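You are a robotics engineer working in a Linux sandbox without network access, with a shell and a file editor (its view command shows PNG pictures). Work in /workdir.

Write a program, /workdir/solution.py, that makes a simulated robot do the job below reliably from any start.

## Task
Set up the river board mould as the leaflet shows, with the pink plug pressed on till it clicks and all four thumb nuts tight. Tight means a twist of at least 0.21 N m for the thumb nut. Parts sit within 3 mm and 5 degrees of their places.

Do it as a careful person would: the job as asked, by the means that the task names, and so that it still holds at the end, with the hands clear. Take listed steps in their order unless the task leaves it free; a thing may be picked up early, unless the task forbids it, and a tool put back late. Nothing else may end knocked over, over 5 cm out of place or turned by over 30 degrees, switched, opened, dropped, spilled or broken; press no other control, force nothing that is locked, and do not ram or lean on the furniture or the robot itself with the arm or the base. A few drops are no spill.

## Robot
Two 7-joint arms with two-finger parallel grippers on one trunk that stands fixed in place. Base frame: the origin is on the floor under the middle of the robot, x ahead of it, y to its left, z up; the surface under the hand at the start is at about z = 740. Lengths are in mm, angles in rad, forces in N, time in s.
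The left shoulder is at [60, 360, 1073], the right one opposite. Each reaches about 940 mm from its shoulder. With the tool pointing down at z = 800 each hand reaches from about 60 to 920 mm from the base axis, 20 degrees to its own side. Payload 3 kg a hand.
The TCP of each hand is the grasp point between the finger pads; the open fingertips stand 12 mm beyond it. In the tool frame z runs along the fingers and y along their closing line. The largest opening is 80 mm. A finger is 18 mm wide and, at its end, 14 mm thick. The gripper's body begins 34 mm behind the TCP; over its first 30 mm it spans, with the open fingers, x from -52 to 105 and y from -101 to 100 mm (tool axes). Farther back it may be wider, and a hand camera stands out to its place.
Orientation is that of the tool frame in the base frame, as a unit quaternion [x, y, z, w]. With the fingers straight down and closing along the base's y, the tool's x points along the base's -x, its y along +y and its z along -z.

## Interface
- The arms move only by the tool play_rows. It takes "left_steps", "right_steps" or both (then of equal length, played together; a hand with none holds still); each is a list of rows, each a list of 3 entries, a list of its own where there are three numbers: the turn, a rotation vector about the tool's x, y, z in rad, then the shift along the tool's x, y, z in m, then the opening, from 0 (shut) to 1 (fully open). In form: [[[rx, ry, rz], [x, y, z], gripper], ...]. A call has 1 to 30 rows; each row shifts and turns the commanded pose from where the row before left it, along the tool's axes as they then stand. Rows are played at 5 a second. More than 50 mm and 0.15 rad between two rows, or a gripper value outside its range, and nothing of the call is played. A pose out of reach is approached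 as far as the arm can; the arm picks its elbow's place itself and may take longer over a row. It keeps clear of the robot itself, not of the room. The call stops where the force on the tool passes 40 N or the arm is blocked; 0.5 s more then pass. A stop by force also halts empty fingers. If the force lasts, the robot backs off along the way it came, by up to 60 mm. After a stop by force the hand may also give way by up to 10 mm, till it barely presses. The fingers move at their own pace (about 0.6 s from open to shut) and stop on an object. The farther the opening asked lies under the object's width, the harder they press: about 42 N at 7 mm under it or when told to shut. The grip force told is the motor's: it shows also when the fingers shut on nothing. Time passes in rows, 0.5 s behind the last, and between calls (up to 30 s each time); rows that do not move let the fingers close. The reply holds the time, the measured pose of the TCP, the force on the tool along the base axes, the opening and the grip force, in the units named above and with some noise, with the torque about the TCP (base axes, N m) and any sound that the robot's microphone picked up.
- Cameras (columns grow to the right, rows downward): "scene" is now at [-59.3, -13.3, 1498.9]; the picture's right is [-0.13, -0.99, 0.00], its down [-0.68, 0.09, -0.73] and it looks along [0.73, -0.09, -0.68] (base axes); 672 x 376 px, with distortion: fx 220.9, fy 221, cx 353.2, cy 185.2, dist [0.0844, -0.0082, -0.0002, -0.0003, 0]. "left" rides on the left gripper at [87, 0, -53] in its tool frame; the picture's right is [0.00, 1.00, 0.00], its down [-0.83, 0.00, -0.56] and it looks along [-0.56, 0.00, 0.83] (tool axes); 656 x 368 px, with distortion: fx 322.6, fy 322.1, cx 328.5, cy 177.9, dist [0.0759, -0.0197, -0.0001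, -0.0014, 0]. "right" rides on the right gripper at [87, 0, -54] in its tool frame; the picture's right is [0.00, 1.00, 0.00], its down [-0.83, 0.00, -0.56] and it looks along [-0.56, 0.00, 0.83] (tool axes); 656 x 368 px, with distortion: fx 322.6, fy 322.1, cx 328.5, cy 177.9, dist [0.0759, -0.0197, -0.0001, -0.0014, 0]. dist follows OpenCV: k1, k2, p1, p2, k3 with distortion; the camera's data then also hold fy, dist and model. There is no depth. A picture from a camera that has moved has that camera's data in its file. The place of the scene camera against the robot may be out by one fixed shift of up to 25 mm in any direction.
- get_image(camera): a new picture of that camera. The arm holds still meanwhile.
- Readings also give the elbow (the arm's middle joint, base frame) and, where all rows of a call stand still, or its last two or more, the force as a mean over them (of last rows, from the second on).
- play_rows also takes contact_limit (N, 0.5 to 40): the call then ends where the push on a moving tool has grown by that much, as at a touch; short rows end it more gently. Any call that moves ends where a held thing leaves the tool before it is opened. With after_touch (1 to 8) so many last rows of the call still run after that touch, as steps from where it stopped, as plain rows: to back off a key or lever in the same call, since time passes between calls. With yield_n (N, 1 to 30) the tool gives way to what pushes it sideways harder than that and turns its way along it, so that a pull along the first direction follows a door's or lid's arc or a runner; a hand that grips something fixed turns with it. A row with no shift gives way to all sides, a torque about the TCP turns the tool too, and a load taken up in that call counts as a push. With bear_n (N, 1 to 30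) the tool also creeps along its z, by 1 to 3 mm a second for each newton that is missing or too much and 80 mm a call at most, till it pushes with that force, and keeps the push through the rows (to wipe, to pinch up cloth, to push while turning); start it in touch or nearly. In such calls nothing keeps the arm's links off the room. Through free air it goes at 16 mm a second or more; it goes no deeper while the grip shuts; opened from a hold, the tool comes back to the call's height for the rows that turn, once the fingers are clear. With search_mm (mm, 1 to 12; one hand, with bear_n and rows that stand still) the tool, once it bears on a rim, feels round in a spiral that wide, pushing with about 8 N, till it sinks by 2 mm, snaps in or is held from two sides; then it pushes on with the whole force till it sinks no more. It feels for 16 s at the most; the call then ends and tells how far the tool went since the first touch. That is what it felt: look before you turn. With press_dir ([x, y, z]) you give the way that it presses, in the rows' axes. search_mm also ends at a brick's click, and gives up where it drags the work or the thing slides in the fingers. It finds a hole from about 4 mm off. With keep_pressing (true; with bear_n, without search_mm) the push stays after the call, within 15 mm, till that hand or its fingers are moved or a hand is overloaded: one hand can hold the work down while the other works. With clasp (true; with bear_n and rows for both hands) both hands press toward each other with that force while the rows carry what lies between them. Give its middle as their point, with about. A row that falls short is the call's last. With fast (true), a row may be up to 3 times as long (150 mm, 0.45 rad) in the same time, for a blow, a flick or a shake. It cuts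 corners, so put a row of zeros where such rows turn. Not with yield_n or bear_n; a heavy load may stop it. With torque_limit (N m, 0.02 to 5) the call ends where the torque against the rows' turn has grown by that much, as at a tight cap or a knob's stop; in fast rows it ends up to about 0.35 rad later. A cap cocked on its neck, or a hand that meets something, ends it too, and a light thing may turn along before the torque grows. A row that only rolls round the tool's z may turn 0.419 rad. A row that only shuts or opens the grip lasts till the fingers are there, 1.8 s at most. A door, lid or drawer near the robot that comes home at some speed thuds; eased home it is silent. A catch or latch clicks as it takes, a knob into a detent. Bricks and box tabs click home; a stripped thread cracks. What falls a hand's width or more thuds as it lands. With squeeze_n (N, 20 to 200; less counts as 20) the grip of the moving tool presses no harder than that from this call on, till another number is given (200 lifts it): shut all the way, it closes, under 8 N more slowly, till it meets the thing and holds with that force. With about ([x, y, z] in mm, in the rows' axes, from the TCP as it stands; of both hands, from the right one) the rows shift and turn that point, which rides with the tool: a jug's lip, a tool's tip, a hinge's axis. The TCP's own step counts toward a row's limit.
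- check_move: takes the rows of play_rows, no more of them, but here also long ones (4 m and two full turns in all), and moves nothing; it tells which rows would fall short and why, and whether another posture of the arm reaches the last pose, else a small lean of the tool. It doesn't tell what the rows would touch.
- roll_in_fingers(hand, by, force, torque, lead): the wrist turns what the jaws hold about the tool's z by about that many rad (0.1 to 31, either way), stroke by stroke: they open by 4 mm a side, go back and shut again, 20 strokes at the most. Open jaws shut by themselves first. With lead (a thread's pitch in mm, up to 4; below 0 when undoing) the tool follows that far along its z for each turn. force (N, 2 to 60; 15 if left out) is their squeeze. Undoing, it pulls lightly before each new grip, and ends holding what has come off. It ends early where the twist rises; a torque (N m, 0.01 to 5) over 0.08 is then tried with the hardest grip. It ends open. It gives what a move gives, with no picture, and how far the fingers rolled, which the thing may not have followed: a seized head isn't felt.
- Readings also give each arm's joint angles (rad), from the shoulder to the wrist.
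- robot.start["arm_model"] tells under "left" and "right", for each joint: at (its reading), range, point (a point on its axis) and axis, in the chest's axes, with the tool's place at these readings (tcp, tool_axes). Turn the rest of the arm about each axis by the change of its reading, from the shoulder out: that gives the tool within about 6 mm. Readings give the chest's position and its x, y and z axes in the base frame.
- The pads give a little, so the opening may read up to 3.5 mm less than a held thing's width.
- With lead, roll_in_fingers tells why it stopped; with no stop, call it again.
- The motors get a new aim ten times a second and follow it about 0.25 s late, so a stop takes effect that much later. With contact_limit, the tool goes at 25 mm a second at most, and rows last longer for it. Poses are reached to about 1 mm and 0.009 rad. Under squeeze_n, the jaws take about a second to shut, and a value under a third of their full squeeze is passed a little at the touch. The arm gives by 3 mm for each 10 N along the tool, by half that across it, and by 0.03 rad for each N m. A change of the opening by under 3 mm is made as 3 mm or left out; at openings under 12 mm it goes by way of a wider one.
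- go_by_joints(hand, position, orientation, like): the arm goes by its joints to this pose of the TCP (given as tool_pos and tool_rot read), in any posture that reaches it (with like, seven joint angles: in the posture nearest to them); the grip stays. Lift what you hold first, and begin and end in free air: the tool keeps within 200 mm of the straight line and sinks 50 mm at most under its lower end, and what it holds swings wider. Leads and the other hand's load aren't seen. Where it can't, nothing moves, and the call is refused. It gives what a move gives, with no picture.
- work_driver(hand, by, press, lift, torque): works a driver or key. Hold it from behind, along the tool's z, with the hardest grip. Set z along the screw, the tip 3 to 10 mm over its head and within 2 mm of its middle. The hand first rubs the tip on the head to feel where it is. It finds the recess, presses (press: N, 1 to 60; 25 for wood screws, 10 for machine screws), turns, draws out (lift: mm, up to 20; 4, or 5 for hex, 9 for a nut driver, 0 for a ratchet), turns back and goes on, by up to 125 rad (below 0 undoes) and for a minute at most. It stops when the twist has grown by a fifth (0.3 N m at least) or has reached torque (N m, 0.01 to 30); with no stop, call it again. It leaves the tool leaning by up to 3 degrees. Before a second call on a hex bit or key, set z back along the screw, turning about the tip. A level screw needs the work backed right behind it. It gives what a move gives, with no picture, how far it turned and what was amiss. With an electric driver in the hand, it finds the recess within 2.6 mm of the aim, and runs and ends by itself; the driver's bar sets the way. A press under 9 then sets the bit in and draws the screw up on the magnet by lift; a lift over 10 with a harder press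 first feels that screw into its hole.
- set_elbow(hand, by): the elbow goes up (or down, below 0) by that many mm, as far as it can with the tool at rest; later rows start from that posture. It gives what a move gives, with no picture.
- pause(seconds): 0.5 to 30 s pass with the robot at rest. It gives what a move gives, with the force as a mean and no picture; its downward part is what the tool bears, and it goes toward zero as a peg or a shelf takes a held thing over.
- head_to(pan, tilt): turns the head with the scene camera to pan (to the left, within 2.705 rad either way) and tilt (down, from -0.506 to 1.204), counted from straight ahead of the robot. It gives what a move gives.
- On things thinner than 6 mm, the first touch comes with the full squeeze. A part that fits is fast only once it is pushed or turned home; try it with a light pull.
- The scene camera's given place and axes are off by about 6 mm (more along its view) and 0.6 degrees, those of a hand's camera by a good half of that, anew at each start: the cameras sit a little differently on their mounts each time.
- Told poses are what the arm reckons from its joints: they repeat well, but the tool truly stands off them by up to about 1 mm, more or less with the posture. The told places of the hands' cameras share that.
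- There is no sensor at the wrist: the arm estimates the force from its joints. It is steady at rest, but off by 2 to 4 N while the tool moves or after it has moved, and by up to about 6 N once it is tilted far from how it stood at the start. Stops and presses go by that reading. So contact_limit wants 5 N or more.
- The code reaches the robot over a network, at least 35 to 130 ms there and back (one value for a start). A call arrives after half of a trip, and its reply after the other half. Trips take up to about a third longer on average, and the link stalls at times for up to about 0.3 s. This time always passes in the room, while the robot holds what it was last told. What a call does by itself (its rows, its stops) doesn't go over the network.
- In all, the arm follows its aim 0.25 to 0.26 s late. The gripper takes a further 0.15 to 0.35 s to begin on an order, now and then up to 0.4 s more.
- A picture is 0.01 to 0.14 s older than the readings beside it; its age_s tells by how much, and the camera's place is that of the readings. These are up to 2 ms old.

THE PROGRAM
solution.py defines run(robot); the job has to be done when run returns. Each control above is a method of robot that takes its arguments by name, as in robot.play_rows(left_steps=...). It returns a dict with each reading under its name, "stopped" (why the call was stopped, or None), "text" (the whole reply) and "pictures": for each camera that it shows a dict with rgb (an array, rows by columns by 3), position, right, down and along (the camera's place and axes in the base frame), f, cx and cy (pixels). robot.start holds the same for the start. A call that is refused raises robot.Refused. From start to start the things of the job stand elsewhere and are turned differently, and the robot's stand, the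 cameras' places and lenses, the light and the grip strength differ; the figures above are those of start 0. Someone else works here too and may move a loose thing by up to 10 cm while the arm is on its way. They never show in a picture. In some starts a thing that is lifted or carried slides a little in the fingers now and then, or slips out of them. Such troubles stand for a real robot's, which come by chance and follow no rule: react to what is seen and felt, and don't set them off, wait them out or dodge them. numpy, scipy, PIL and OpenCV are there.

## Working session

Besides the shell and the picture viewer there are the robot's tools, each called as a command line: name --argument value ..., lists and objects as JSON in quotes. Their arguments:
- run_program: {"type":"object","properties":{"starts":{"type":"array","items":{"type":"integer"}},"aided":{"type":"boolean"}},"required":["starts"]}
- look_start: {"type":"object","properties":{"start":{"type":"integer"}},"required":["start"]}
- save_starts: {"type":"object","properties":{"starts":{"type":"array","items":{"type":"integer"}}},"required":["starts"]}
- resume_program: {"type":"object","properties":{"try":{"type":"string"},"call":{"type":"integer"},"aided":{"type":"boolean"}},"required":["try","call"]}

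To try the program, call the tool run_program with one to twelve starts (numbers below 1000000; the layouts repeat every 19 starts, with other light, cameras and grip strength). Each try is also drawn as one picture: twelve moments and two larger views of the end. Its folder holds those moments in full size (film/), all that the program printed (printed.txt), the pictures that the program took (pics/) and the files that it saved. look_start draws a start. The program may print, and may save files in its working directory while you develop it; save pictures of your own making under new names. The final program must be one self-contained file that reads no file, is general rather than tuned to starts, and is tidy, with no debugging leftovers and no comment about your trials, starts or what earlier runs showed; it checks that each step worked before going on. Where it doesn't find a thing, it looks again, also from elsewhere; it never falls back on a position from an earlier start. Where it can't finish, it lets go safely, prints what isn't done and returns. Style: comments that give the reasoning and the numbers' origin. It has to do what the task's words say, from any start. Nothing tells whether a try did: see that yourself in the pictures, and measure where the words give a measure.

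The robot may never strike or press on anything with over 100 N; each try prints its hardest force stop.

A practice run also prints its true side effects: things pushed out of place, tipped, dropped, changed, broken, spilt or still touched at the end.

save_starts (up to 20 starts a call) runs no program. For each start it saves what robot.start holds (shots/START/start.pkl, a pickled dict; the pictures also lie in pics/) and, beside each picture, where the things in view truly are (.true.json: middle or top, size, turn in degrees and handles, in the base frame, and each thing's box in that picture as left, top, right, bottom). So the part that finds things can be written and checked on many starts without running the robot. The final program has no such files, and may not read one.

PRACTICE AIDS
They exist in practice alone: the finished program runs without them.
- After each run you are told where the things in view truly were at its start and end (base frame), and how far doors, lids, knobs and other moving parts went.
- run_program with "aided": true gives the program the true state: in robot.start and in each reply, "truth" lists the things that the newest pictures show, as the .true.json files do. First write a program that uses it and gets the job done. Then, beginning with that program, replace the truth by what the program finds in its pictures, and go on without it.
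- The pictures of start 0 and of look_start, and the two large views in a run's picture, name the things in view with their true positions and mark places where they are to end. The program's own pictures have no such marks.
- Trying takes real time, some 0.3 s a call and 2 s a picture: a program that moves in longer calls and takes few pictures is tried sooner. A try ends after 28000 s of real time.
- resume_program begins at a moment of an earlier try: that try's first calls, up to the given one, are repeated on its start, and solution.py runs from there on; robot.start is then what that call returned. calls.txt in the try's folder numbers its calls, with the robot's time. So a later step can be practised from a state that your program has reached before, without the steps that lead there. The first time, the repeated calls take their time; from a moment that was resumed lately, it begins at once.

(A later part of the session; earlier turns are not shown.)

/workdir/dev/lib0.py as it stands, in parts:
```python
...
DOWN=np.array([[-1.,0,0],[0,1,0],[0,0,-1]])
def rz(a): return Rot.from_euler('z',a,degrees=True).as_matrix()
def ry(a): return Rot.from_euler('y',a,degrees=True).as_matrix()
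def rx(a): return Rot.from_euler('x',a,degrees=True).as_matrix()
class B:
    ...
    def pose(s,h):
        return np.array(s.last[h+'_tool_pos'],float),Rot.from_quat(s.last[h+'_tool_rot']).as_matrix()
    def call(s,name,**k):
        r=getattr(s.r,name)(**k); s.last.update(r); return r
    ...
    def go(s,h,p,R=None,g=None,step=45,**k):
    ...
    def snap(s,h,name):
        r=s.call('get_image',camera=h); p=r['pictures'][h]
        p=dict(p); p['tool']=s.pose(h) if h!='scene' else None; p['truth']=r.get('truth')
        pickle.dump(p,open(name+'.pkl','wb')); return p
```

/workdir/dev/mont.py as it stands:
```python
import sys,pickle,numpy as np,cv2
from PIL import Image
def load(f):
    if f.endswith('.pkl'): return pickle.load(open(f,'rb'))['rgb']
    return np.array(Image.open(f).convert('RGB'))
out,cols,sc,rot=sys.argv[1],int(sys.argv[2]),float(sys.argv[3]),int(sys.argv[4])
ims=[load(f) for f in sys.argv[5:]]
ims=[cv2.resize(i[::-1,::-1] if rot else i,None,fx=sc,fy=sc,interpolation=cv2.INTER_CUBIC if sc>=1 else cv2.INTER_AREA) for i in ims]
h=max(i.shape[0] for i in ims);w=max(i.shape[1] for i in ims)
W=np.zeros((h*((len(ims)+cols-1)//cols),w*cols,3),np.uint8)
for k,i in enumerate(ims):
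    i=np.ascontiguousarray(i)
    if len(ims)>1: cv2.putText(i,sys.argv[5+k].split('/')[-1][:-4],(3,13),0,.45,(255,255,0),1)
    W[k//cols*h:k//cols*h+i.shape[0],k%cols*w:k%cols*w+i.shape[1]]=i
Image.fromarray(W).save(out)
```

View /workdir/dev/v.png

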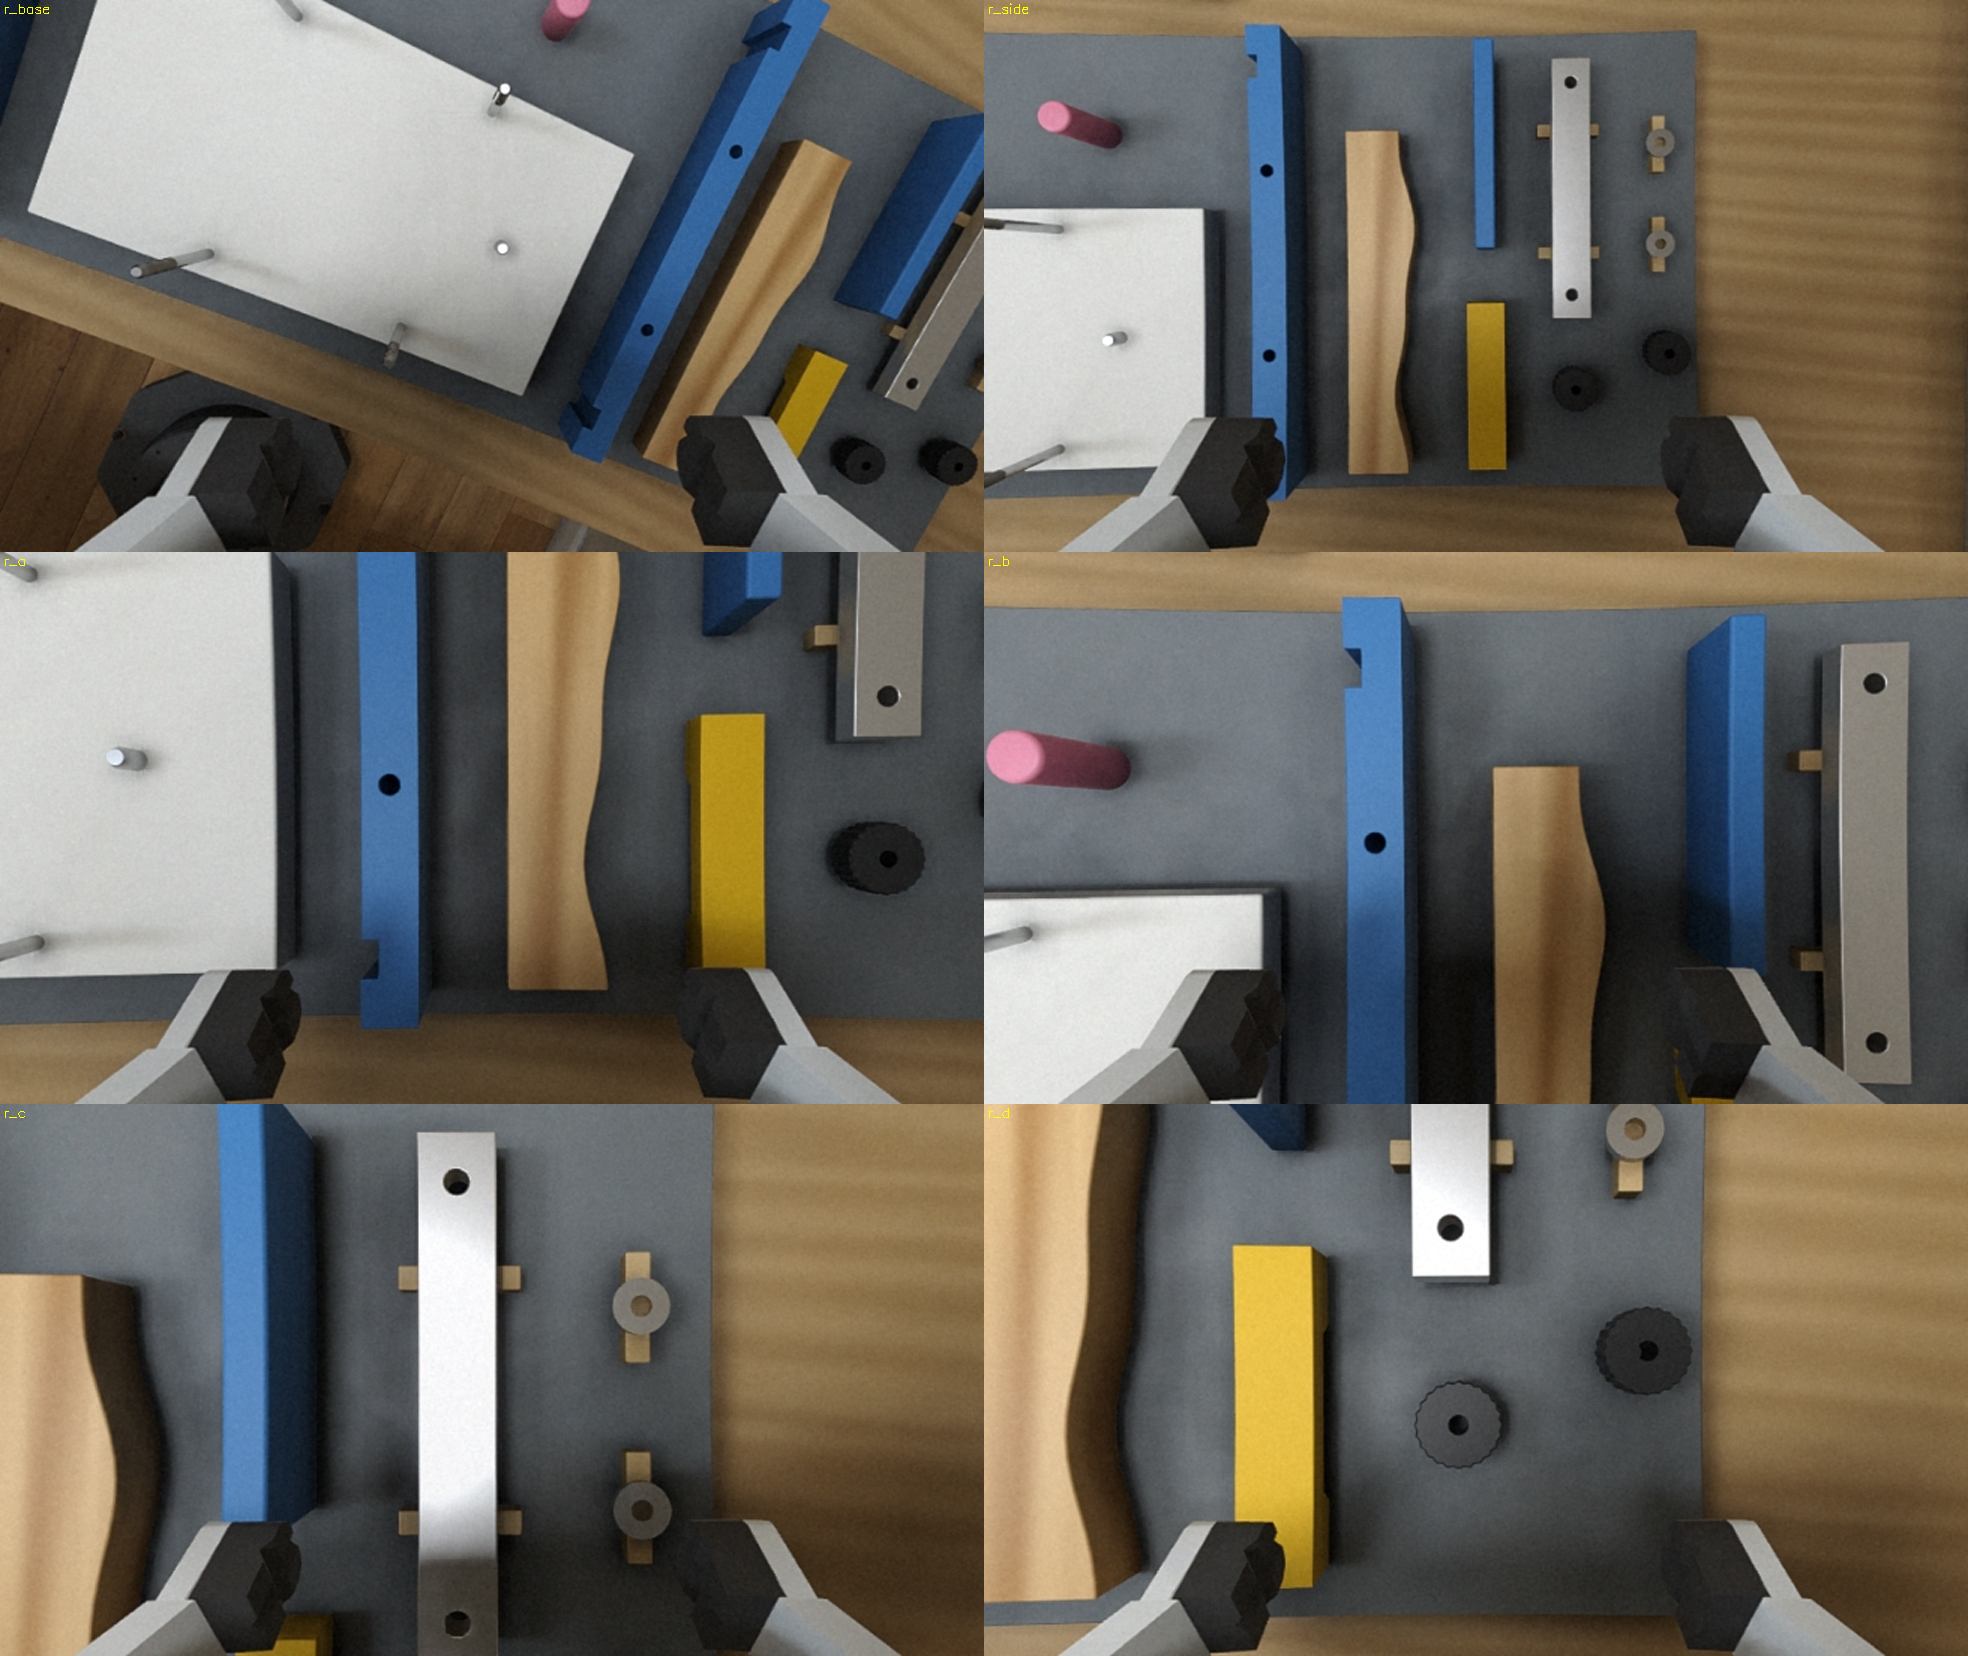

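View /workdir/dev/v2.png

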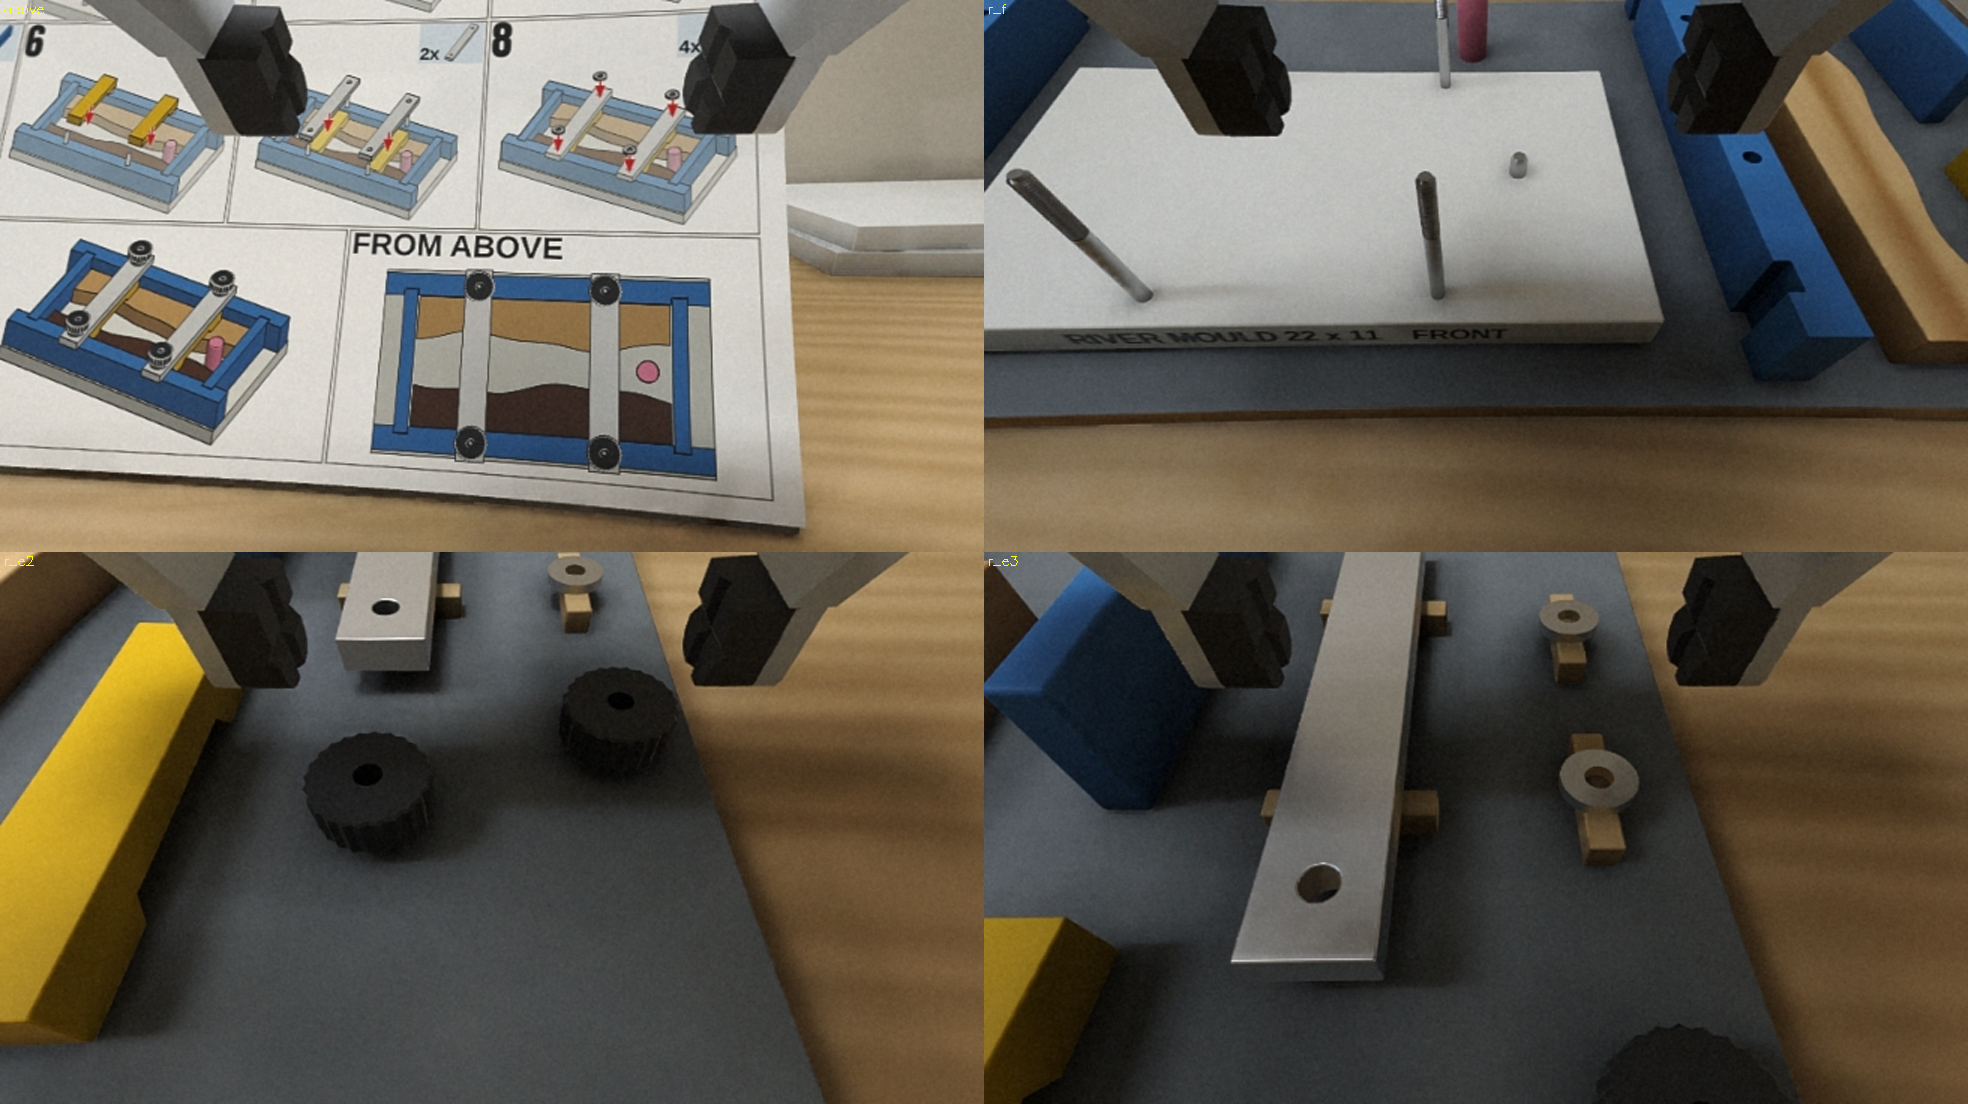

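```bash
cd /workdir; cat > dev/e3.py <<'E'
def run(robot):
    b=B(robot)
    CAM=np.array([87,0,-53.5])
    h='right'
    b.go(h,[700,-150,900],DOWN)
    def pr(t): 
        p,R=b.pose(h); print(t,p,np.round(np.degrees(Rot.from_matrix(R@DOWN.T).as_rotvec()),2),b.last[h+'_force'],b.last['t'])
    for k in range(3):
        b.call('play_rows',right_steps=[[[0,0,0],[0,0,0],1]]); pr('zero')
    for k in range(6):
        b.call('play_rows',right_steps=[[[0,0,0],[0,0.0003,0],1]]); pr('+y .3')
    for k in range(6):
        b.call('play_rows',right_steps=[[[0,0,0],[0,-0.0003,0],1]]); pr('-y .3')
    for k in range(4):
        b.call('play_rows',right_steps=[[[0,0,0.002],[0.0003,0,0],1]]); pr('-x .3, rot .11')
    b.call('pause',seconds=1); pr('pause')
    for k in range(6):
        s=1 if k%2 else -1
        b.call('play_rows',right_steps=[[[0,0,0],[0,s*0.04,0],1]]*2); pr('80 %d'%s)
    b.call('pause',seconds=1); pr('pause')
    r=b.call('check_move',right_steps=[[[0,0,0],[-0.3,0,0],1]]); print(r['text'][:600],[k for k in r if 'left' not in k and 'right' not in k])
    # left camera looks along -y
    R=rz(-90)@ry(-56)@DOWN
    b.go('right',[520,-150,1000],DOWN)
    b.go('left',np.array([520,200,1040])-R@CAM,R)
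    b.snap('left','g0')
    b.go('right',[520,-150,1000],rz(90)@DOWN); b.snap('left','g1')
    b.go('right',[520,-150,1000],rz(0)@DOWN)
    b.go('right',[520,-150,1000],rz(-90)@DOWN,g=0.3); b.snap('left','g2'); b.snap('right','f03')
    b.go('right',[520,-150,1000],rz(0)@DOWN,g=0)
    b.go('right',[520,-80,1040],rx(90)@DOWN,g=0); b.snap('left','g3'); b.snap('right','f00')
E
cat dev/lib0.py dev/e3.py > solution.py
python3 - <<'E'
import pickle,numpy as np
from scipy.spatial.transform import Rotation as Rot
np.set_printoptions(precision=4,suppress=True,linewidth=200)
for s in range(0,19,3):
    d=pickle.load(open(f'/workdir/shots/{s}/start.pkl','rb'))
    for h in('left','right'):
        p=d['pictures'][h]; R=Rot.from_quat(d[h+'_tool_rot']).as_matrix()
        print(s,h,R.T@(p['position']-d[h+'_tool_pos']),R.T@p['along'],R.T@p['right'],p['f'],p['fy'],p['cx'],p['cy'],p['dist'],p['rgb'].shape)
E
```

```text
0 left [ 85.7927   0.4717 -53.3717] [-0.5637  0.001   0.826 ] [ 0.0008  1.     -0.0006] 322.6 322.1 328.5 177.9 [ 0.0759 -0.0197 -0.0001 -0.0014  0.    ] (368, 656, 3)
0 right [ 87.   -0.5 -53.2] [-0.5639  0.0013  0.8259] [ 0.0012  1.     -0.0006] 322.6 322.1 328.5 177.9 [ 0.0759 -0.0197 -0.0001 -0.0014  0.    ] (368, 656, 3)
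3 left [ 87.8  -0.2 -53.6] [-0.5612 -0.0012  0.8277] [-0.0008  1.      0.0008] 322.6 322.1 328.5 177.9 [ 0.0759 -0.0197 -0.0001 -0.0014  0.    ] (368, 656, 3)
3 right [ 86.0935   0.3723 -53.0723] [-0.5601 -0.001   0.8284] [-0.0009  1.      0.0006] 322.6 322.1 328.5 177.9 [ 0.0759 -0.0197 -0.0001 -0.0014  0.    ] (368, 656, 3)
6 left [ 87.1   0.6 -53.6] [-0.5623  0.0003  0.827 ] [0.0008 1.     0.0002] 322.6 322.1 328.5 177.9 [ 0.0759 -0.0197 -0.0001 -0.0014  0.    ] (368, 656, 3)
6 right [ 86.2936   0.2    -53.2727] [-0.5616  0.0003  0.8274] [0.0008 1.     0.0001] 322.6 322.1 328.5 177.9 [ 0.0759 -0.0197 -0.0001 -0.0014  0.    ] (368, 656, 3)
9 left [ 86.1012   0.5278 -53.6   ] [-0.5617  0.0017  0.8274] [ 0.0023  1.     -0.0005] 322.6 322.1 328.5 177.9 [ 0.0759 -0.0197 -0.0001 -0.0014  0.    ] (368, 656, 3)
9 right [ 86.6989  -0.567  -53.2011] [-0.5611  0.0006  0.8277] [0.001 1.    0.   ] 322.6 322.1 328.5 177.9 [ 0.0759 -0.0197 -0.0001 -0.0014  0.    ] (368, 656, 3)
12 left [ 86.886    0.7555 -53.2529] [-0.5616  0.0001  0.8274] [-0.0014  1.     -0.0012] 322.6 322.1 328.5 177.9 [ 0.0759 -0.0197 -0.0001 -0.0014  0.    ] (368, 656, 3)
12 right [ 86.3     -0.0726 -53.1   ] [-0.5622 -0.0001  0.827 ] [0.0004 1.     0.0003] 322.6 322.1 328.5 177.9 [ 0.0759 -0.0197 -0.0001 -0.0014  0.    ] (368, 656, 3)
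15 left [ 86.2  -1.  -53.5] [-0.5625 -0.0007  0.8268] [-0.0006  1.      0.0005] 322.6 322.1 328.5 177.9 [ 0.0759 -0.0197 -0.0001 -0.0014  0.    ] (368, 656, 3)
15 right [ 86.8   0.1 -53.5] [-0.5617 -0.0008  0.8273] [-0.0013  1.      0.0001] 322.6 322.1 328.5 177.9 [ 0.0759 -0.0197 -0.0001 -0.0014  0.    ] (368, 656, 3)
18 left [ 86.5969   0.9464 -53.5   ] [-0.5635 -0.0006  0.8261] [-0.0017  1.     -0.0005] 322.6 322.1 328.5 177.9 [ 0.0759 -0.0197 -0.0001 -0.0014  0.    ] (368, 656, 3)
18 right [ 86.   -0.5 -53.2] [-0.563   0.0003  0.8264] [-0.0012  1.     -0.0011] 322.6 322.1 328.5 177.9 [ 0.0759 -0.0197 -0.0001 -0.0014  0.    ] (368, 656, 3)
```

run_program --starts '[0]'

```text
start 0: the program ran to its end; ended at 49 s after 42 calls; force stops 0; side effects: none; picture: runs/005_start0/film.png
truly, at the start (base frame, mm): mould base middle [707.0, -113.0, 792.0], turned -88.0 degrees; long wall middle [745.0, 75.0, 770.0], turned -178.0 degrees; end wall middle [810.0, 206.0, 770.0], turned -88.0 degrees; walnut slab middle [718.0, 136.0, 762.0], turned 2.0 degrees; press block middle [660.0, 201.0, 760.0], turned -88.0 degrees; clamp bar middle [783.0, 260.0, 765.0], turned -88.0 degrees; long wall middle [759.0, -297.0, 770.0], turned 2.0 degrees; end wall middle [834.0, -423.0, 770.0], turned -88.0 degrees; maple slab middle [736.0, -361.0, 762.0], turned -178.0 degrees; press block middle [684.0, -429.0, 760.0], turned -88.0 degrees; clamp bar middle [811.0, -479.0, 765.0], turned -88.0 degrees; thick washer middle [746.0, 317.0, 761.0], turned -88.0 degrees; thick washer middle [811.0, 319.0, 761.0], turned -88.0 degrees; thick washer middle [778.0, -538.0, 761.0], turned -88.0 degrees; thick washer middle [843.0, -536.0, 761.0], turned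 -88.0 degrees; thumb nut middle [655.0, 258.0, 760.0], turned 2.0 degrees
truly, at the end (base frame, mm): mould base middle [707.0, -113.0, 792.0], turned -88.0 degrees; long wall middle [745.0, 75.0, 770.0], turned -178.0 degrees; end wall middle [810.0, 206.0, 770.0], turned -88.0 degrees; walnut slab middle [718.0, 136.0, 762.0], turned 2.0 degrees; press block middle [660.0, 201.0, 760.0], turned -88.0 degrees; clamp bar middle [783.0, 260.0, 765.0], turned -88.0 degrees; long wall middle [759.0, -297.0, 770.0], turned 2.0 degrees; end wall middle [834.0, -423.0, 770.0], turned -88.0 degrees; maple slab middle [736.0, -361.0, 762.0], turned -178.0 degrees; press block middle [684.0, -429.0, 760.0], turned -88.0 degrees; clamp bar middle [811.0, -479.0, 765.0], turned -88.0 degrees; thick washer middle [746.0, 317.0, 761.0], turned -88.0 degrees; thick washer middle [811.0, 319.0, 761.0], turned -88.0 degrees; thick washer middle [778.0, -538.0, 761.0], turned -88.0 degrees; thick washer middle [843.0, -536.0, 761.0], turned -88.0 degrees; thumb nut middle [655.0, 258.0, 760.0], turned 2.0 degrees
.3 [ 699.7 -150.   899.7] [0. 0. 0.] [0.8, -0.9, 0.6] 5.2
+y .3 [ 699.7 -150.   899.7] [0. 0. 0.] [0.6, -0.9, 0.6] 6.0
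+y .3 [ 700.  -148.8  899.9] [0. 0. 0.] [0.6, -0.7, 0.7] 6.9
+y .3 [ 699.9 -148.9  899.8] [0. 0. 0.] [0.6, -0.8, 0.5] 7.7
+y .3 [ 699.9 -148.9  899.9] [0. 0. 0.] [0.7, -0.7, 0.4] 8.6
+y .3 [ 699.9 -148.   900. ] [0. 0. 0.] [1.1, -0.6, 0.4] 9.4
-y .3 [ 699.8 -148.1  899.9] [0. 0. 0.] [1.1, -0.5, 0.1] 10.3
-y .3 [ 699.9 -149.   899.7] [0. 0. 0.] [0.4, -0.7, -0.1] 11.1
-y .3 [ 699.9 -148.9  899.8] [0. 0. 0.] [0.3, -0.6, 0.0] 11.9
-y .3 [ 699.9 -148.9  899.8] [0. 0. 0.] [0.4, -0.5, 0.1] 12.8
-y .3 [ 699.7 -150.1  899.8] [0. 0. 0.] [0.9, -0.4, 0.1] 13.7
-y .3 [ 699.7 -150.   899.9] [0. 0. 0.] [1.0, -0.3, 0.0] 14.5
-x .3, rot .11 [ 699.7 -150.   899.9] [0. 0. 0.] [1.0, -0.5, 0.1] 15.3
-x .3, rot .11 [ 699.7 -150.   899.9] [0. 0. 0.] [0.9, -0.4, 0.1] 16.2
-x .3, rot .11 [ 698.5 -149.9  900.3] [ 0.    0.   -0.57] [-0.1, -1.2, -0.3] 17.0
-x .3, rot .11 [ 698.6 -149.9  900. ] [ 0.    0.   -0.46] [-0.2, -1.1, -0.2] 17.9
pause [ 698.6 -149.9  900. ] [ 0.    0.   -0.46] [-0.2, -1.0, -0.4] 19.5
80 -1 [ 697.7 -230.1  900.5] [ 0.11  0.   -0.46] [0.5, 0.5, -0.6] 20.5
80 1 [ 698.9 -150.4  900.6] [-0.23  0.   -0.57] [0.2, -1.2, 0.0] 21.6
80 -1 [ 697.5 -229.8  900.6] [ 0.23  0.   -0.34] [-0.4, 1.1, 0.0] 22.6
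80 1 [ 698.5 -150.3  900.3] [-0.23  0.11 -0.57] [-0.2, -1.1, 0.5] 23.6
80 -1 [ 698.1 -229.3  900. ] [ 0.23  0.   -0.46] [-0.4, 0.6, -0.4] 24.7
80 1 [ 698.5 -150.2  900.3] [-0.23  0.11 -0.57] [1.0, -0.2, 0.9] 25.7
pause [ 698.3 -149.9  900.3] [ 0.    0.   -0.46] [0.7, 0.8, -0.1] 27.4
right hand would fall short: row 1 (row 1: the arm is stretched; short by 159.0 mm and 0.0 rad; no clear posture reaches the last pose from here) ['stopped', 'text', 'pictures']
right go [ 520 -150 1000] err [-0.3 -0.2 -0.9] [ 0.23 -0.23 -0.11] F [0.7, -0.4, -0.5] gap 80.0 t 29.3 
left go [ 520.   107.  1082.2] err [0.5 0.4 0.9] [-0.17 -0.3  -0.21] F [-0.2, -1.7, -2.2] gap 80.0 t 32.5 
right go [ 520 -150 1000] err [ 0.2  0.1 -0.7] [-0.16  0.    0.32] F [0.6, 0.8, 0.6] gap 80.0 t 35.7 
right go [ 520 -150 1000] err [0.5 0.  0.4] [-0.23  0.   -0.46] F [-0.3, -0.1, 0.3] gap 80.0 t 38.9 
right go [ 520 -150 1000] err [ 0.5 -0.1  0.4] [0.16 0.   0.08] F [0.0, -0.1, 0.2] gap 24.4 t 42.0 
right go [ 520 -150 1000] err [0.3 0.  1.1] [0.   0.23 0.46] F [0.6, -0.8, -1.0] gap 0.0 t 45.3 
right go [ 520  -80 1040] err [0.  0.1 0.9] [-0.32 -0.41 -0.57] F [-0.8, 0.1, -2.7] gap 0.0 t 48.4
```

```bash
cd /workdir; head -8 runs/005_start0/printed.txt; python3 - <<'E'
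import pickle,numpy as np,glob
np.set_printoptions(precision=4,suppress=True,linewidth=200)
for f in sorted(glob.glob('/workdir/runs/004_start0/*.pkl'))[::2]:
    p=pickle.load(open(f,'rb')); t,R=p['tool']
    print(f[-12:],R.T@(p['position']-t),R.T@p['along'],R.T@p['right'],p['age_s'])
E
D=runs/005_start0; python3 dev/mont.py dev/v.png 2 1.3 1 $D/{g0,g1,g2,g3,f03,f00}.pkl
```

```text
right go [ 700 -150  900] err [-0.7  0.   0.9] [-0.11  0.11  0.  ] F [-0.2, -0.6, 0.5] gap 80.0 t 1.8 
zero [ 699.7 -150.   899.7] [0. 0. 0.] [0.6, -0.9, 0.5] 2.6
zero [ 699.7 -150.   899.8] [0. 0. 0.] [0.7, -0.9, 0.7] 3.5
zero [ 699.7 -150.   899.7] [0. 0. 0.] [0.5, -1.1, 0.6] 4.3
+y .3 [ 699.7 -150.   899.7] [0. 0. 0.] [0.8, -0.9, 0.6] 5.2
+y .3 [ 699.7 -150.   899.7] [0. 0. 0.] [0.6, -0.9, 0.6] 6.0
+y .3 [ 700.  -148.8  899.9] [0. 0. 0.] [0.6, -0.7, 0.7] 6.9
+y .3 [ 699.9 -148.9  899.8] [0. 0. 0.] [0.6, -0.8, 0.5] 7.7
t0/above.pkl [ 87.0589  -0.1849 -53.2786] [-0.5662  0.0022  0.8243] [ 0.0004  1.0001 -0.0023] 0.032
art0/l_b.pkl [ 87.2153  -1.0979 -52.736 ] [-0.5592  0.0006  0.8291] [0.0022 1.     0.0009] 0.045
art0/l_c.pkl [ 87.3329  -1.0877 -52.9587] [-0.5611 -0.0016  0.8277] [0.0025 1.     0.0036] 0.045
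art0/l_e.pkl [ 86.061    0.4349 -53.4892] [-0.565  -0.0004  0.8251] [0.0009 1.     0.0013] 0.025
t0/l_y90.pkl [ 86.7704   0.4564 -53.6456] [-0.5612  0.0036  0.8277] [ 0.0023  1.0001 -0.0026] 0.03
art0/r_b.pkl [ 86.0208  -0.052  -53.1988] [-0.559   0.0007  0.8292] [0.0019 1.0001 0.0005] 0.044
/r_base2.pkl [ 86.2363  -0.2145 -53.0928] [-0.5606 -0.0012  0.8282] [0.0008 1.     0.0018] 0.034
art0/r_c.pkl [ 86.8037  -1.14   -53.575 ] [-0.5605 -0.0019  0.8282] [0.0021 1.     0.0037] 0.02
art0/r_e.pkl [ 87.0328  -1.3094 -52.2454] [-0.5636 -0.0027  0.826 ] [-0.0013  1.0001  0.0023] 0.022
rt0/r_e3.pkl [ 86.6611  -0.2963 -52.4898] [-0.5646  0.0021  0.8254] [ 0.003   1.0001 -0.0004] 0.029
art0/r_f.pkl [ 86.9611  -0.5182 -52.8   ] [-0.5624 -0.0001  0.8268] [0.0007 1.     0.0006] 0.028
0/r_plug.pkl [ 85.6768   0.3457 -54.3075] [-0.5594  0.0015  0.8289] [ 0.0013  0.9999 -0.0009] 0.042
t0/r_y90.pkl [ 86.5588  -0.563  -53.1061] [-0.562   0.0037  0.8271] [ 0.0013  1.     -0.0035] 0.02
```

View /workdir/dev/v.png

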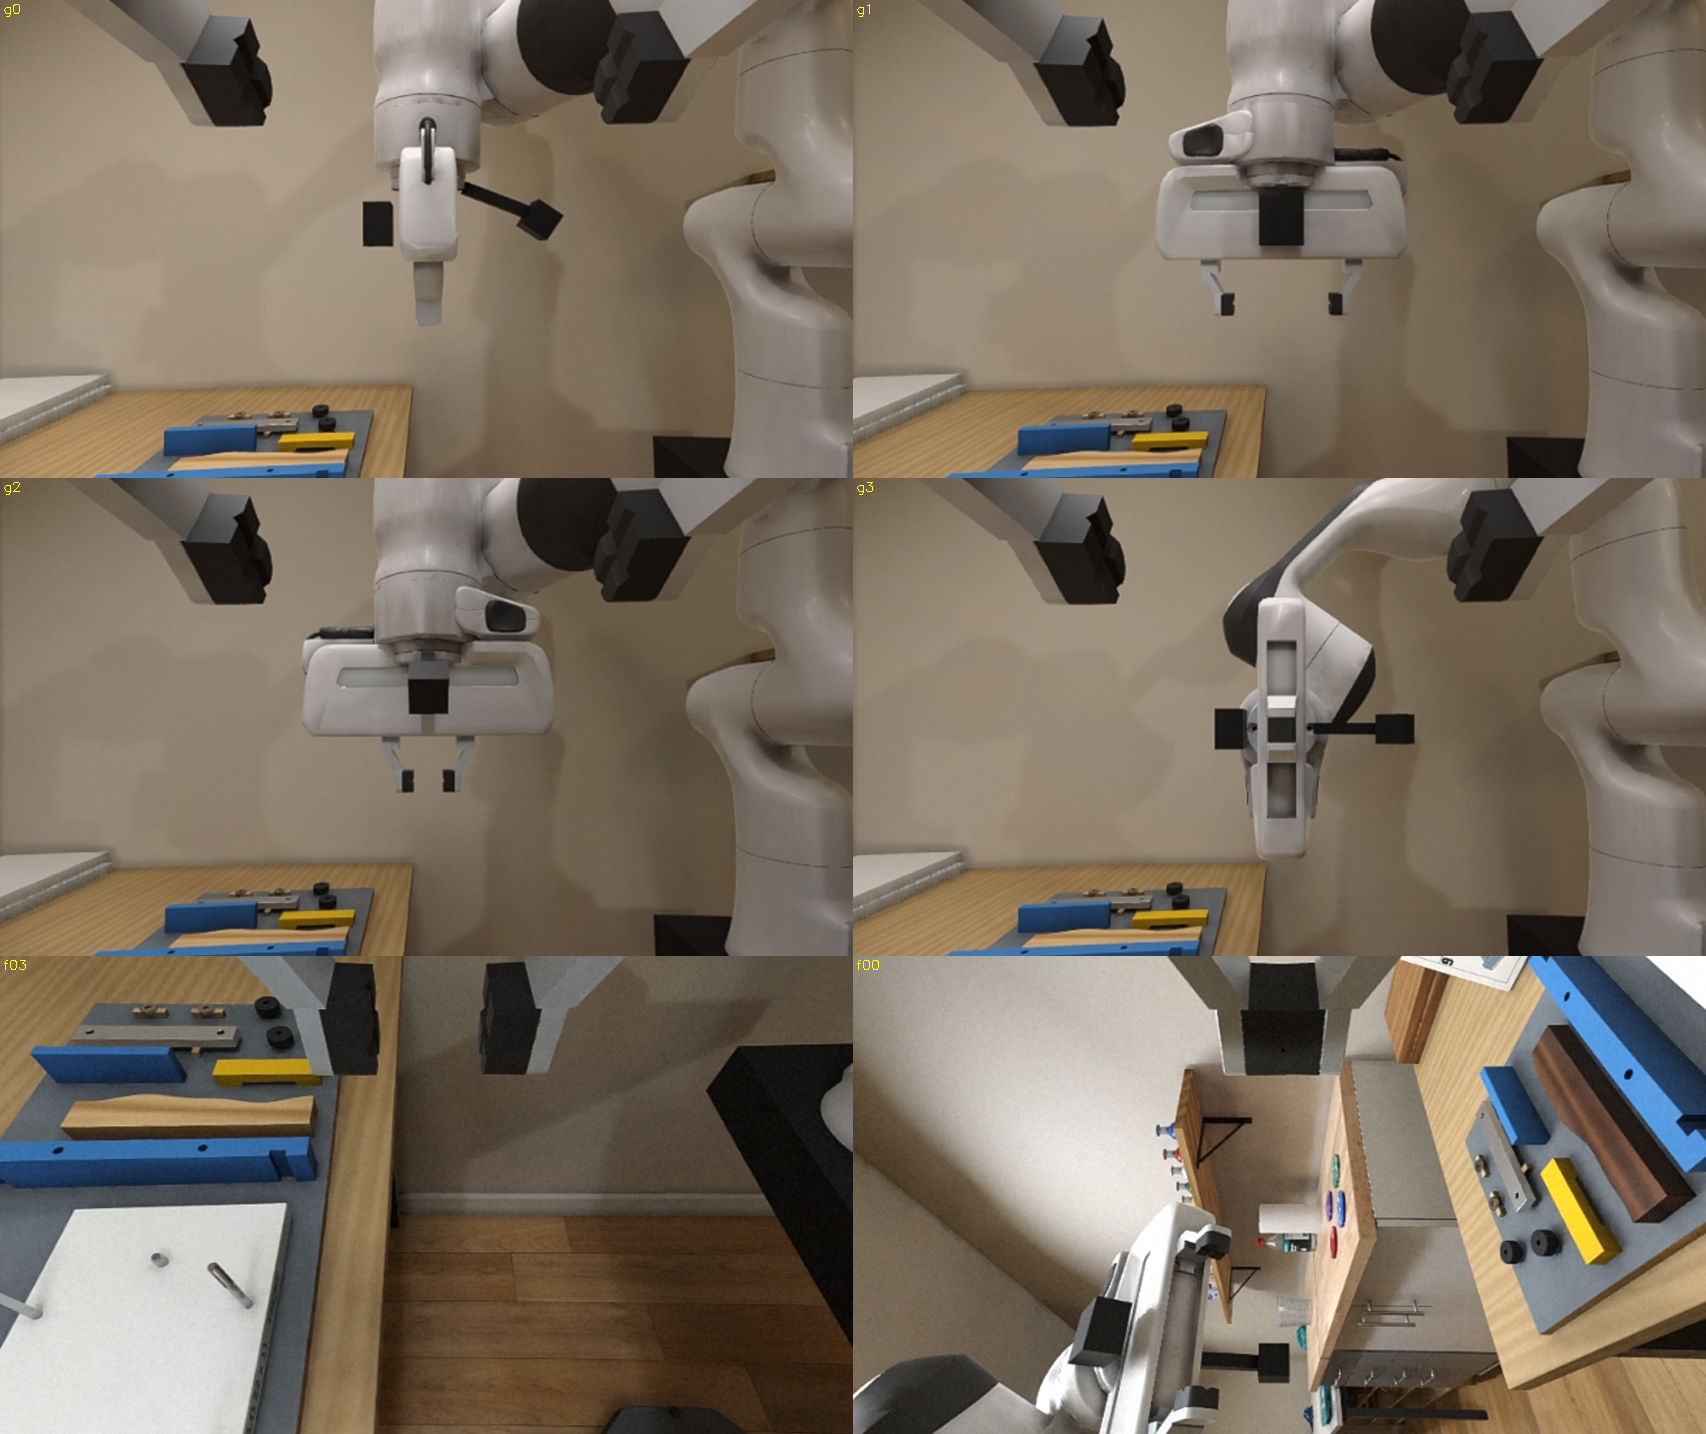

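```bash
cd /workdir; cat > dev/e4.py <<'E'
def run(robot):
    b=B(robot)
    t=[t for t in robot.start['truth'] if t['name']=='mould base'][0]
    O=np.array(t['centre'][:2]+[0.]); A=rz(t['yaw']+90)
    W=lambda x,y,z:O+A@np.array([x,y,0])+[0,0,z]
    CAM=np.array([87,0,-53.5]); AL=np.array([-.562,0,.827])
    def look(h,x,y,d,name,tilt=0,yaw=0):
        R=A@rz(yaw)@ry(tilt)@DOWN
        b.go(h,W(x,y,775)-R@(CAM+AL*d),R); b.call('pause',seconds=1)
        r=robot.get_image(camera=h)
        if name=='r0': print(r['text'],r.keys())
        for k in range(1):
            p=b.snap(h,name); tt,R=p['tool']
            print(name,np.round(R.T@(p['position']-tt),2),np.round(R.T@p['along'],4),np.round(R.T@p['right'],4),np.round(r['pictures'][h]['position']-p['position'],2))
    b.go('left',[500,420,1050],DOWN)
    h='right'
    for i,(x,y,d,ti,ya) in enumerate([(0,0,330,0,0),(0,0,260,20,0),(0,-50,230,0,30),(0,0,300,0,90),(0,0,260,20,90),(0,0,300,0,45),(0,0,300,0,-45),(0,0,280,10,-90),(0,0,280,25,-120),(0,0,300,10,-30),(45,-300,330,10,0),(45,-300,300,10,60),(45,-300,300,10,-60)]):
        look(h,x,y,d,'r%d'%i,ti,ya)
    b.go('right',[500,-420,1050],DOWN)
    h='left'
    for i,(x,y,d,ti,ya) in enumerate([(0,0,330,0,-30),(0,0,260,0,-40),(0,0,300,0,-90),(0,0,260,15,-120),(0,0,280,30,-170),(0,0,300,0,-80),(0,50,300,0,0),(45,300,330,10,0),(45,300,300,10,60),(45,300,300,10,-60),(45,250,260,30,-140)]):
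        look(h,x,y,d,'l%d'%i,ti,ya)
E
cat dev/lib0.py dev/e4.py > solution.py
```

```text
(no output)
```

run_program --starts '[0]' --aided true

```text
start 0: the program ran to its end; ended at 111 s after 98 calls; force stops 0; side effects: none; picture: runs/006_start0/film.png
truly, at the start (base frame, mm): mould base middle [707.0, -113.0, 792.0], turned -88.0 degrees; long wall middle [745.0, 75.0, 770.0], turned -178.0 degrees; end wall middle [810.0, 206.0, 770.0], turned -88.0 degrees; walnut slab middle [718.0, 136.0, 762.0], turned 2.0 degrees; press block middle [660.0, 201.0, 760.0], turned -88.0 degrees; clamp bar middle [783.0, 260.0, 765.0], turned -88.0 degrees; long wall middle [759.0, -297.0, 770.0], turned 2.0 degrees; end wall middle [834.0, -423.0, 770.0], turned -88.0 degrees; maple slab middle [736.0, -361.0, 762.0], turned -178.0 degrees; press block middle [684.0, -429.0, 760.0], turned -88.0 degrees; clamp bar middle [811.0, -479.0, 765.0], turned -88.0 degrees; thick washer middle [746.0, 317.0, 761.0], turned -88.0 degrees; thick washer middle [811.0, 319.0, 761.0], turned -88.0 degrees; thick washer middle [778.0, -538.0, 761.0], turned -88.0 degrees; thick washer middle [843.0, -536.0, 761.0], turned -88.0 degrees; thumb nut middle [655.0, 258.0, 760.0], turned 2.0 degrees
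truly, at the end (base frame, mm): mould base middle [707.0, -113.0, 792.0], turned -88.0 degrees; long wall middle [745.0, 75.0, 770.0], turned -178.0 degrees; end wall middle [810.0, 206.0, 770.0], turned -88.0 degrees; walnut slab middle [718.0, 136.0, 762.0], turned 2.0 degrees; press block middle [660.0, 201.0, 760.0], turned -88.0 degrees; clamp bar middle [783.0, 260.0, 765.0], turned -88.0 degrees; long wall middle [759.0, -297.0, 770.0], turned 2.0 degrees; end wall middle [834.0, -423.0, 770.0], turned -88.0 degrees; maple slab middle [736.0, -361.0, 762.0], turned -178.0 degrees; press block middle [684.0, -429.0, 760.0], turned -88.0 degrees; clamp bar middle [811.0, -479.0, 765.0], turned -88.0 degrees; thick washer middle [746.0, 317.0, 761.0], turned -88.0 degrees; thick washer middle [778.0, -538.0, 761.0], turned -88.0 degrees; thick washer middle [843.0, -536.0, 761.0], turned -88.0 degrees; thumb nut middle [655.0, 258.0, 760.0], turned 2.0 degrees; thumb nut middle [676.0, 317.0, 760.0], turned 2.0 degrees
0. 0.]
right go [ 737.8 -371.8  980.8] err [-0.2 -1.  -0.5] [ 0.31 -0.05 -0.29] F [0.4, -0.7, -1.0] gap 80.0 t 55.0 
r12 [ 86.39  -0.34 -53.54] [-0.5622  0.0027  0.827 ] [ 0.0019  1.     -0.002 ] [0. 0. 0.]
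right go [ 500 -420 1050] err [ 0.8 -0.2  1. ] [-0.34  0.11  0.  ] F [-0.3, -0.4, 0.3] gap 80.0 t 59.9 
left go [620.1 -66.8 994.4] err [-0.9  1.4 -0. ] [0.17 0.19 0.12] F [-0.7, -3.8, -1.1] gap 80.0 t 63.7 
l0 [ 86.18   0.63 -53.52] [-0.5633  0.0009  0.8264] [ 1.4e-03  1.0e+00 -2.0e-04] [0. 0. 0.]
left go [660.4 -76.6 936.5] err [-1.1 -1.3  0.4] [-0.15 -0.07 -0.17] F [-2.2, -2.4, -3.1] gap 80.0 t 67.4 
l1 [ 86.22   0.73 -53.42] [-0.5636  0.0022  0.8259] [ 0.0012  1.     -0.0019] [0.  0.1 0. ]
left go [704.2 -31.4 969.6] err [-0.4  0.4  0.5] [ 0.    0.   -0.22] F [-2.1, -1.3, -2.0] gap 80.0 t 71.5 
l2 [ 87.02   1.1  -53.4 ] [-5.628e-01  5.000e-04  8.266e-01] [0.001 1.    0.   ] [0. 0. 0.]
left go [714.2 -99.5 946.3] err [-1.4  7.1  2. ] [-1.37  0.29  2.71] F [0.5, -1.0, -0.8] gap 80.0 t 75.4 
l3 [ 86.62   0.61 -53.17] [-0.5605  0.0025  0.8282] [ 0.0022  1.     -0.0015] [0. 0. 0.]
left go [ 679.5 -118.8  964.4] err [-1.1 -0.3 -0.2] [ 0.27 -0.14 -0.53] F [1.7, -1.3, -2.7] gap 80.0 t 79.4 
l4 [ 87.63  -0.29 -52.91] [-5.599e-01  4.000e-04  8.286e-01] [1.8e-03 1.0e+00 6.0e-04] [0. 0. 0.]
left go [690.  -33.2 969.6] err [ 0.2  0.1 -0.1] [ 0.09 -0.07  0.18] F [0.1, 0.3, -1.4] gap 80.0 t 84.5 
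l5 [ 86.57   0.61 -53.39] [-0.5617  0.003   0.8274] [ 0.0012  1.     -0.0027] [0. 0. 0.]
left go [623.7 -65.9 969.6] err [0.3 0.5 0.1] [-0.46 -0.01  0.18] F [-0.8, -0.6, -0.9] gap 80.0 t 89.1 
l6 [ 85.74   0.19 -53.69] [-0.5634  0.0012  0.8263] [ 1.4e-03  1.0e+00 -5.0e-04] [0. 0. 0.]
left go [ 682.7  186.3 1008.2] err [-0.6 -1.4 -0.2] [0.19 0.22 0.17] F [-0.9, -1.5, 0.4] gap 80.0 t 93.6 
l7 [ 85.8    0.17 -53.54] [-0.5641  0.0015  0.8257] [ 2.1e-03  1.0e+00 -5.0e-04] [0. 0. 0.]
left go [719.6 147.3 980.8] err [0.6 0.1 0.7] [ 0.12 -0.03 -0.17] F [-2.0, -2.3, -2.2] gap 80.0 t 97.9 
l8 [ 86.03  -0.74 -53.44] [-5.633e-01  3.000e-04  8.262e-01] [1.3000e-03 1.0001e+00 6.0000e-04] [0. 0. 0.]
left go [716.8 227.9 980.8] err [ 0.1  0.2 -0.4] [-0.15  0.05 -0.11] F [-2.3, -1.8, -2.7] gap 80.0 t 103.6 
l9 [ 86.4    0.83 -53.43] [-0.5629  0.0019  0.8266] [ 2.2e-03  1.0e+00 -7.0e-04] [0. 0. 0.]
left go [721.3 118.6 944.4] err [0.1 1.4 0.1] [-0.07  0.05 -0.14] F [0.8, -1.2, -0.7] gap 80.0 t 109.1 
l10 [ 87.     0.32 -53.2 ] [-0.5605  0.001   0.8281] [2.3e-03 1.0e+00 3.0e-04] [0. 0. 0.]
```

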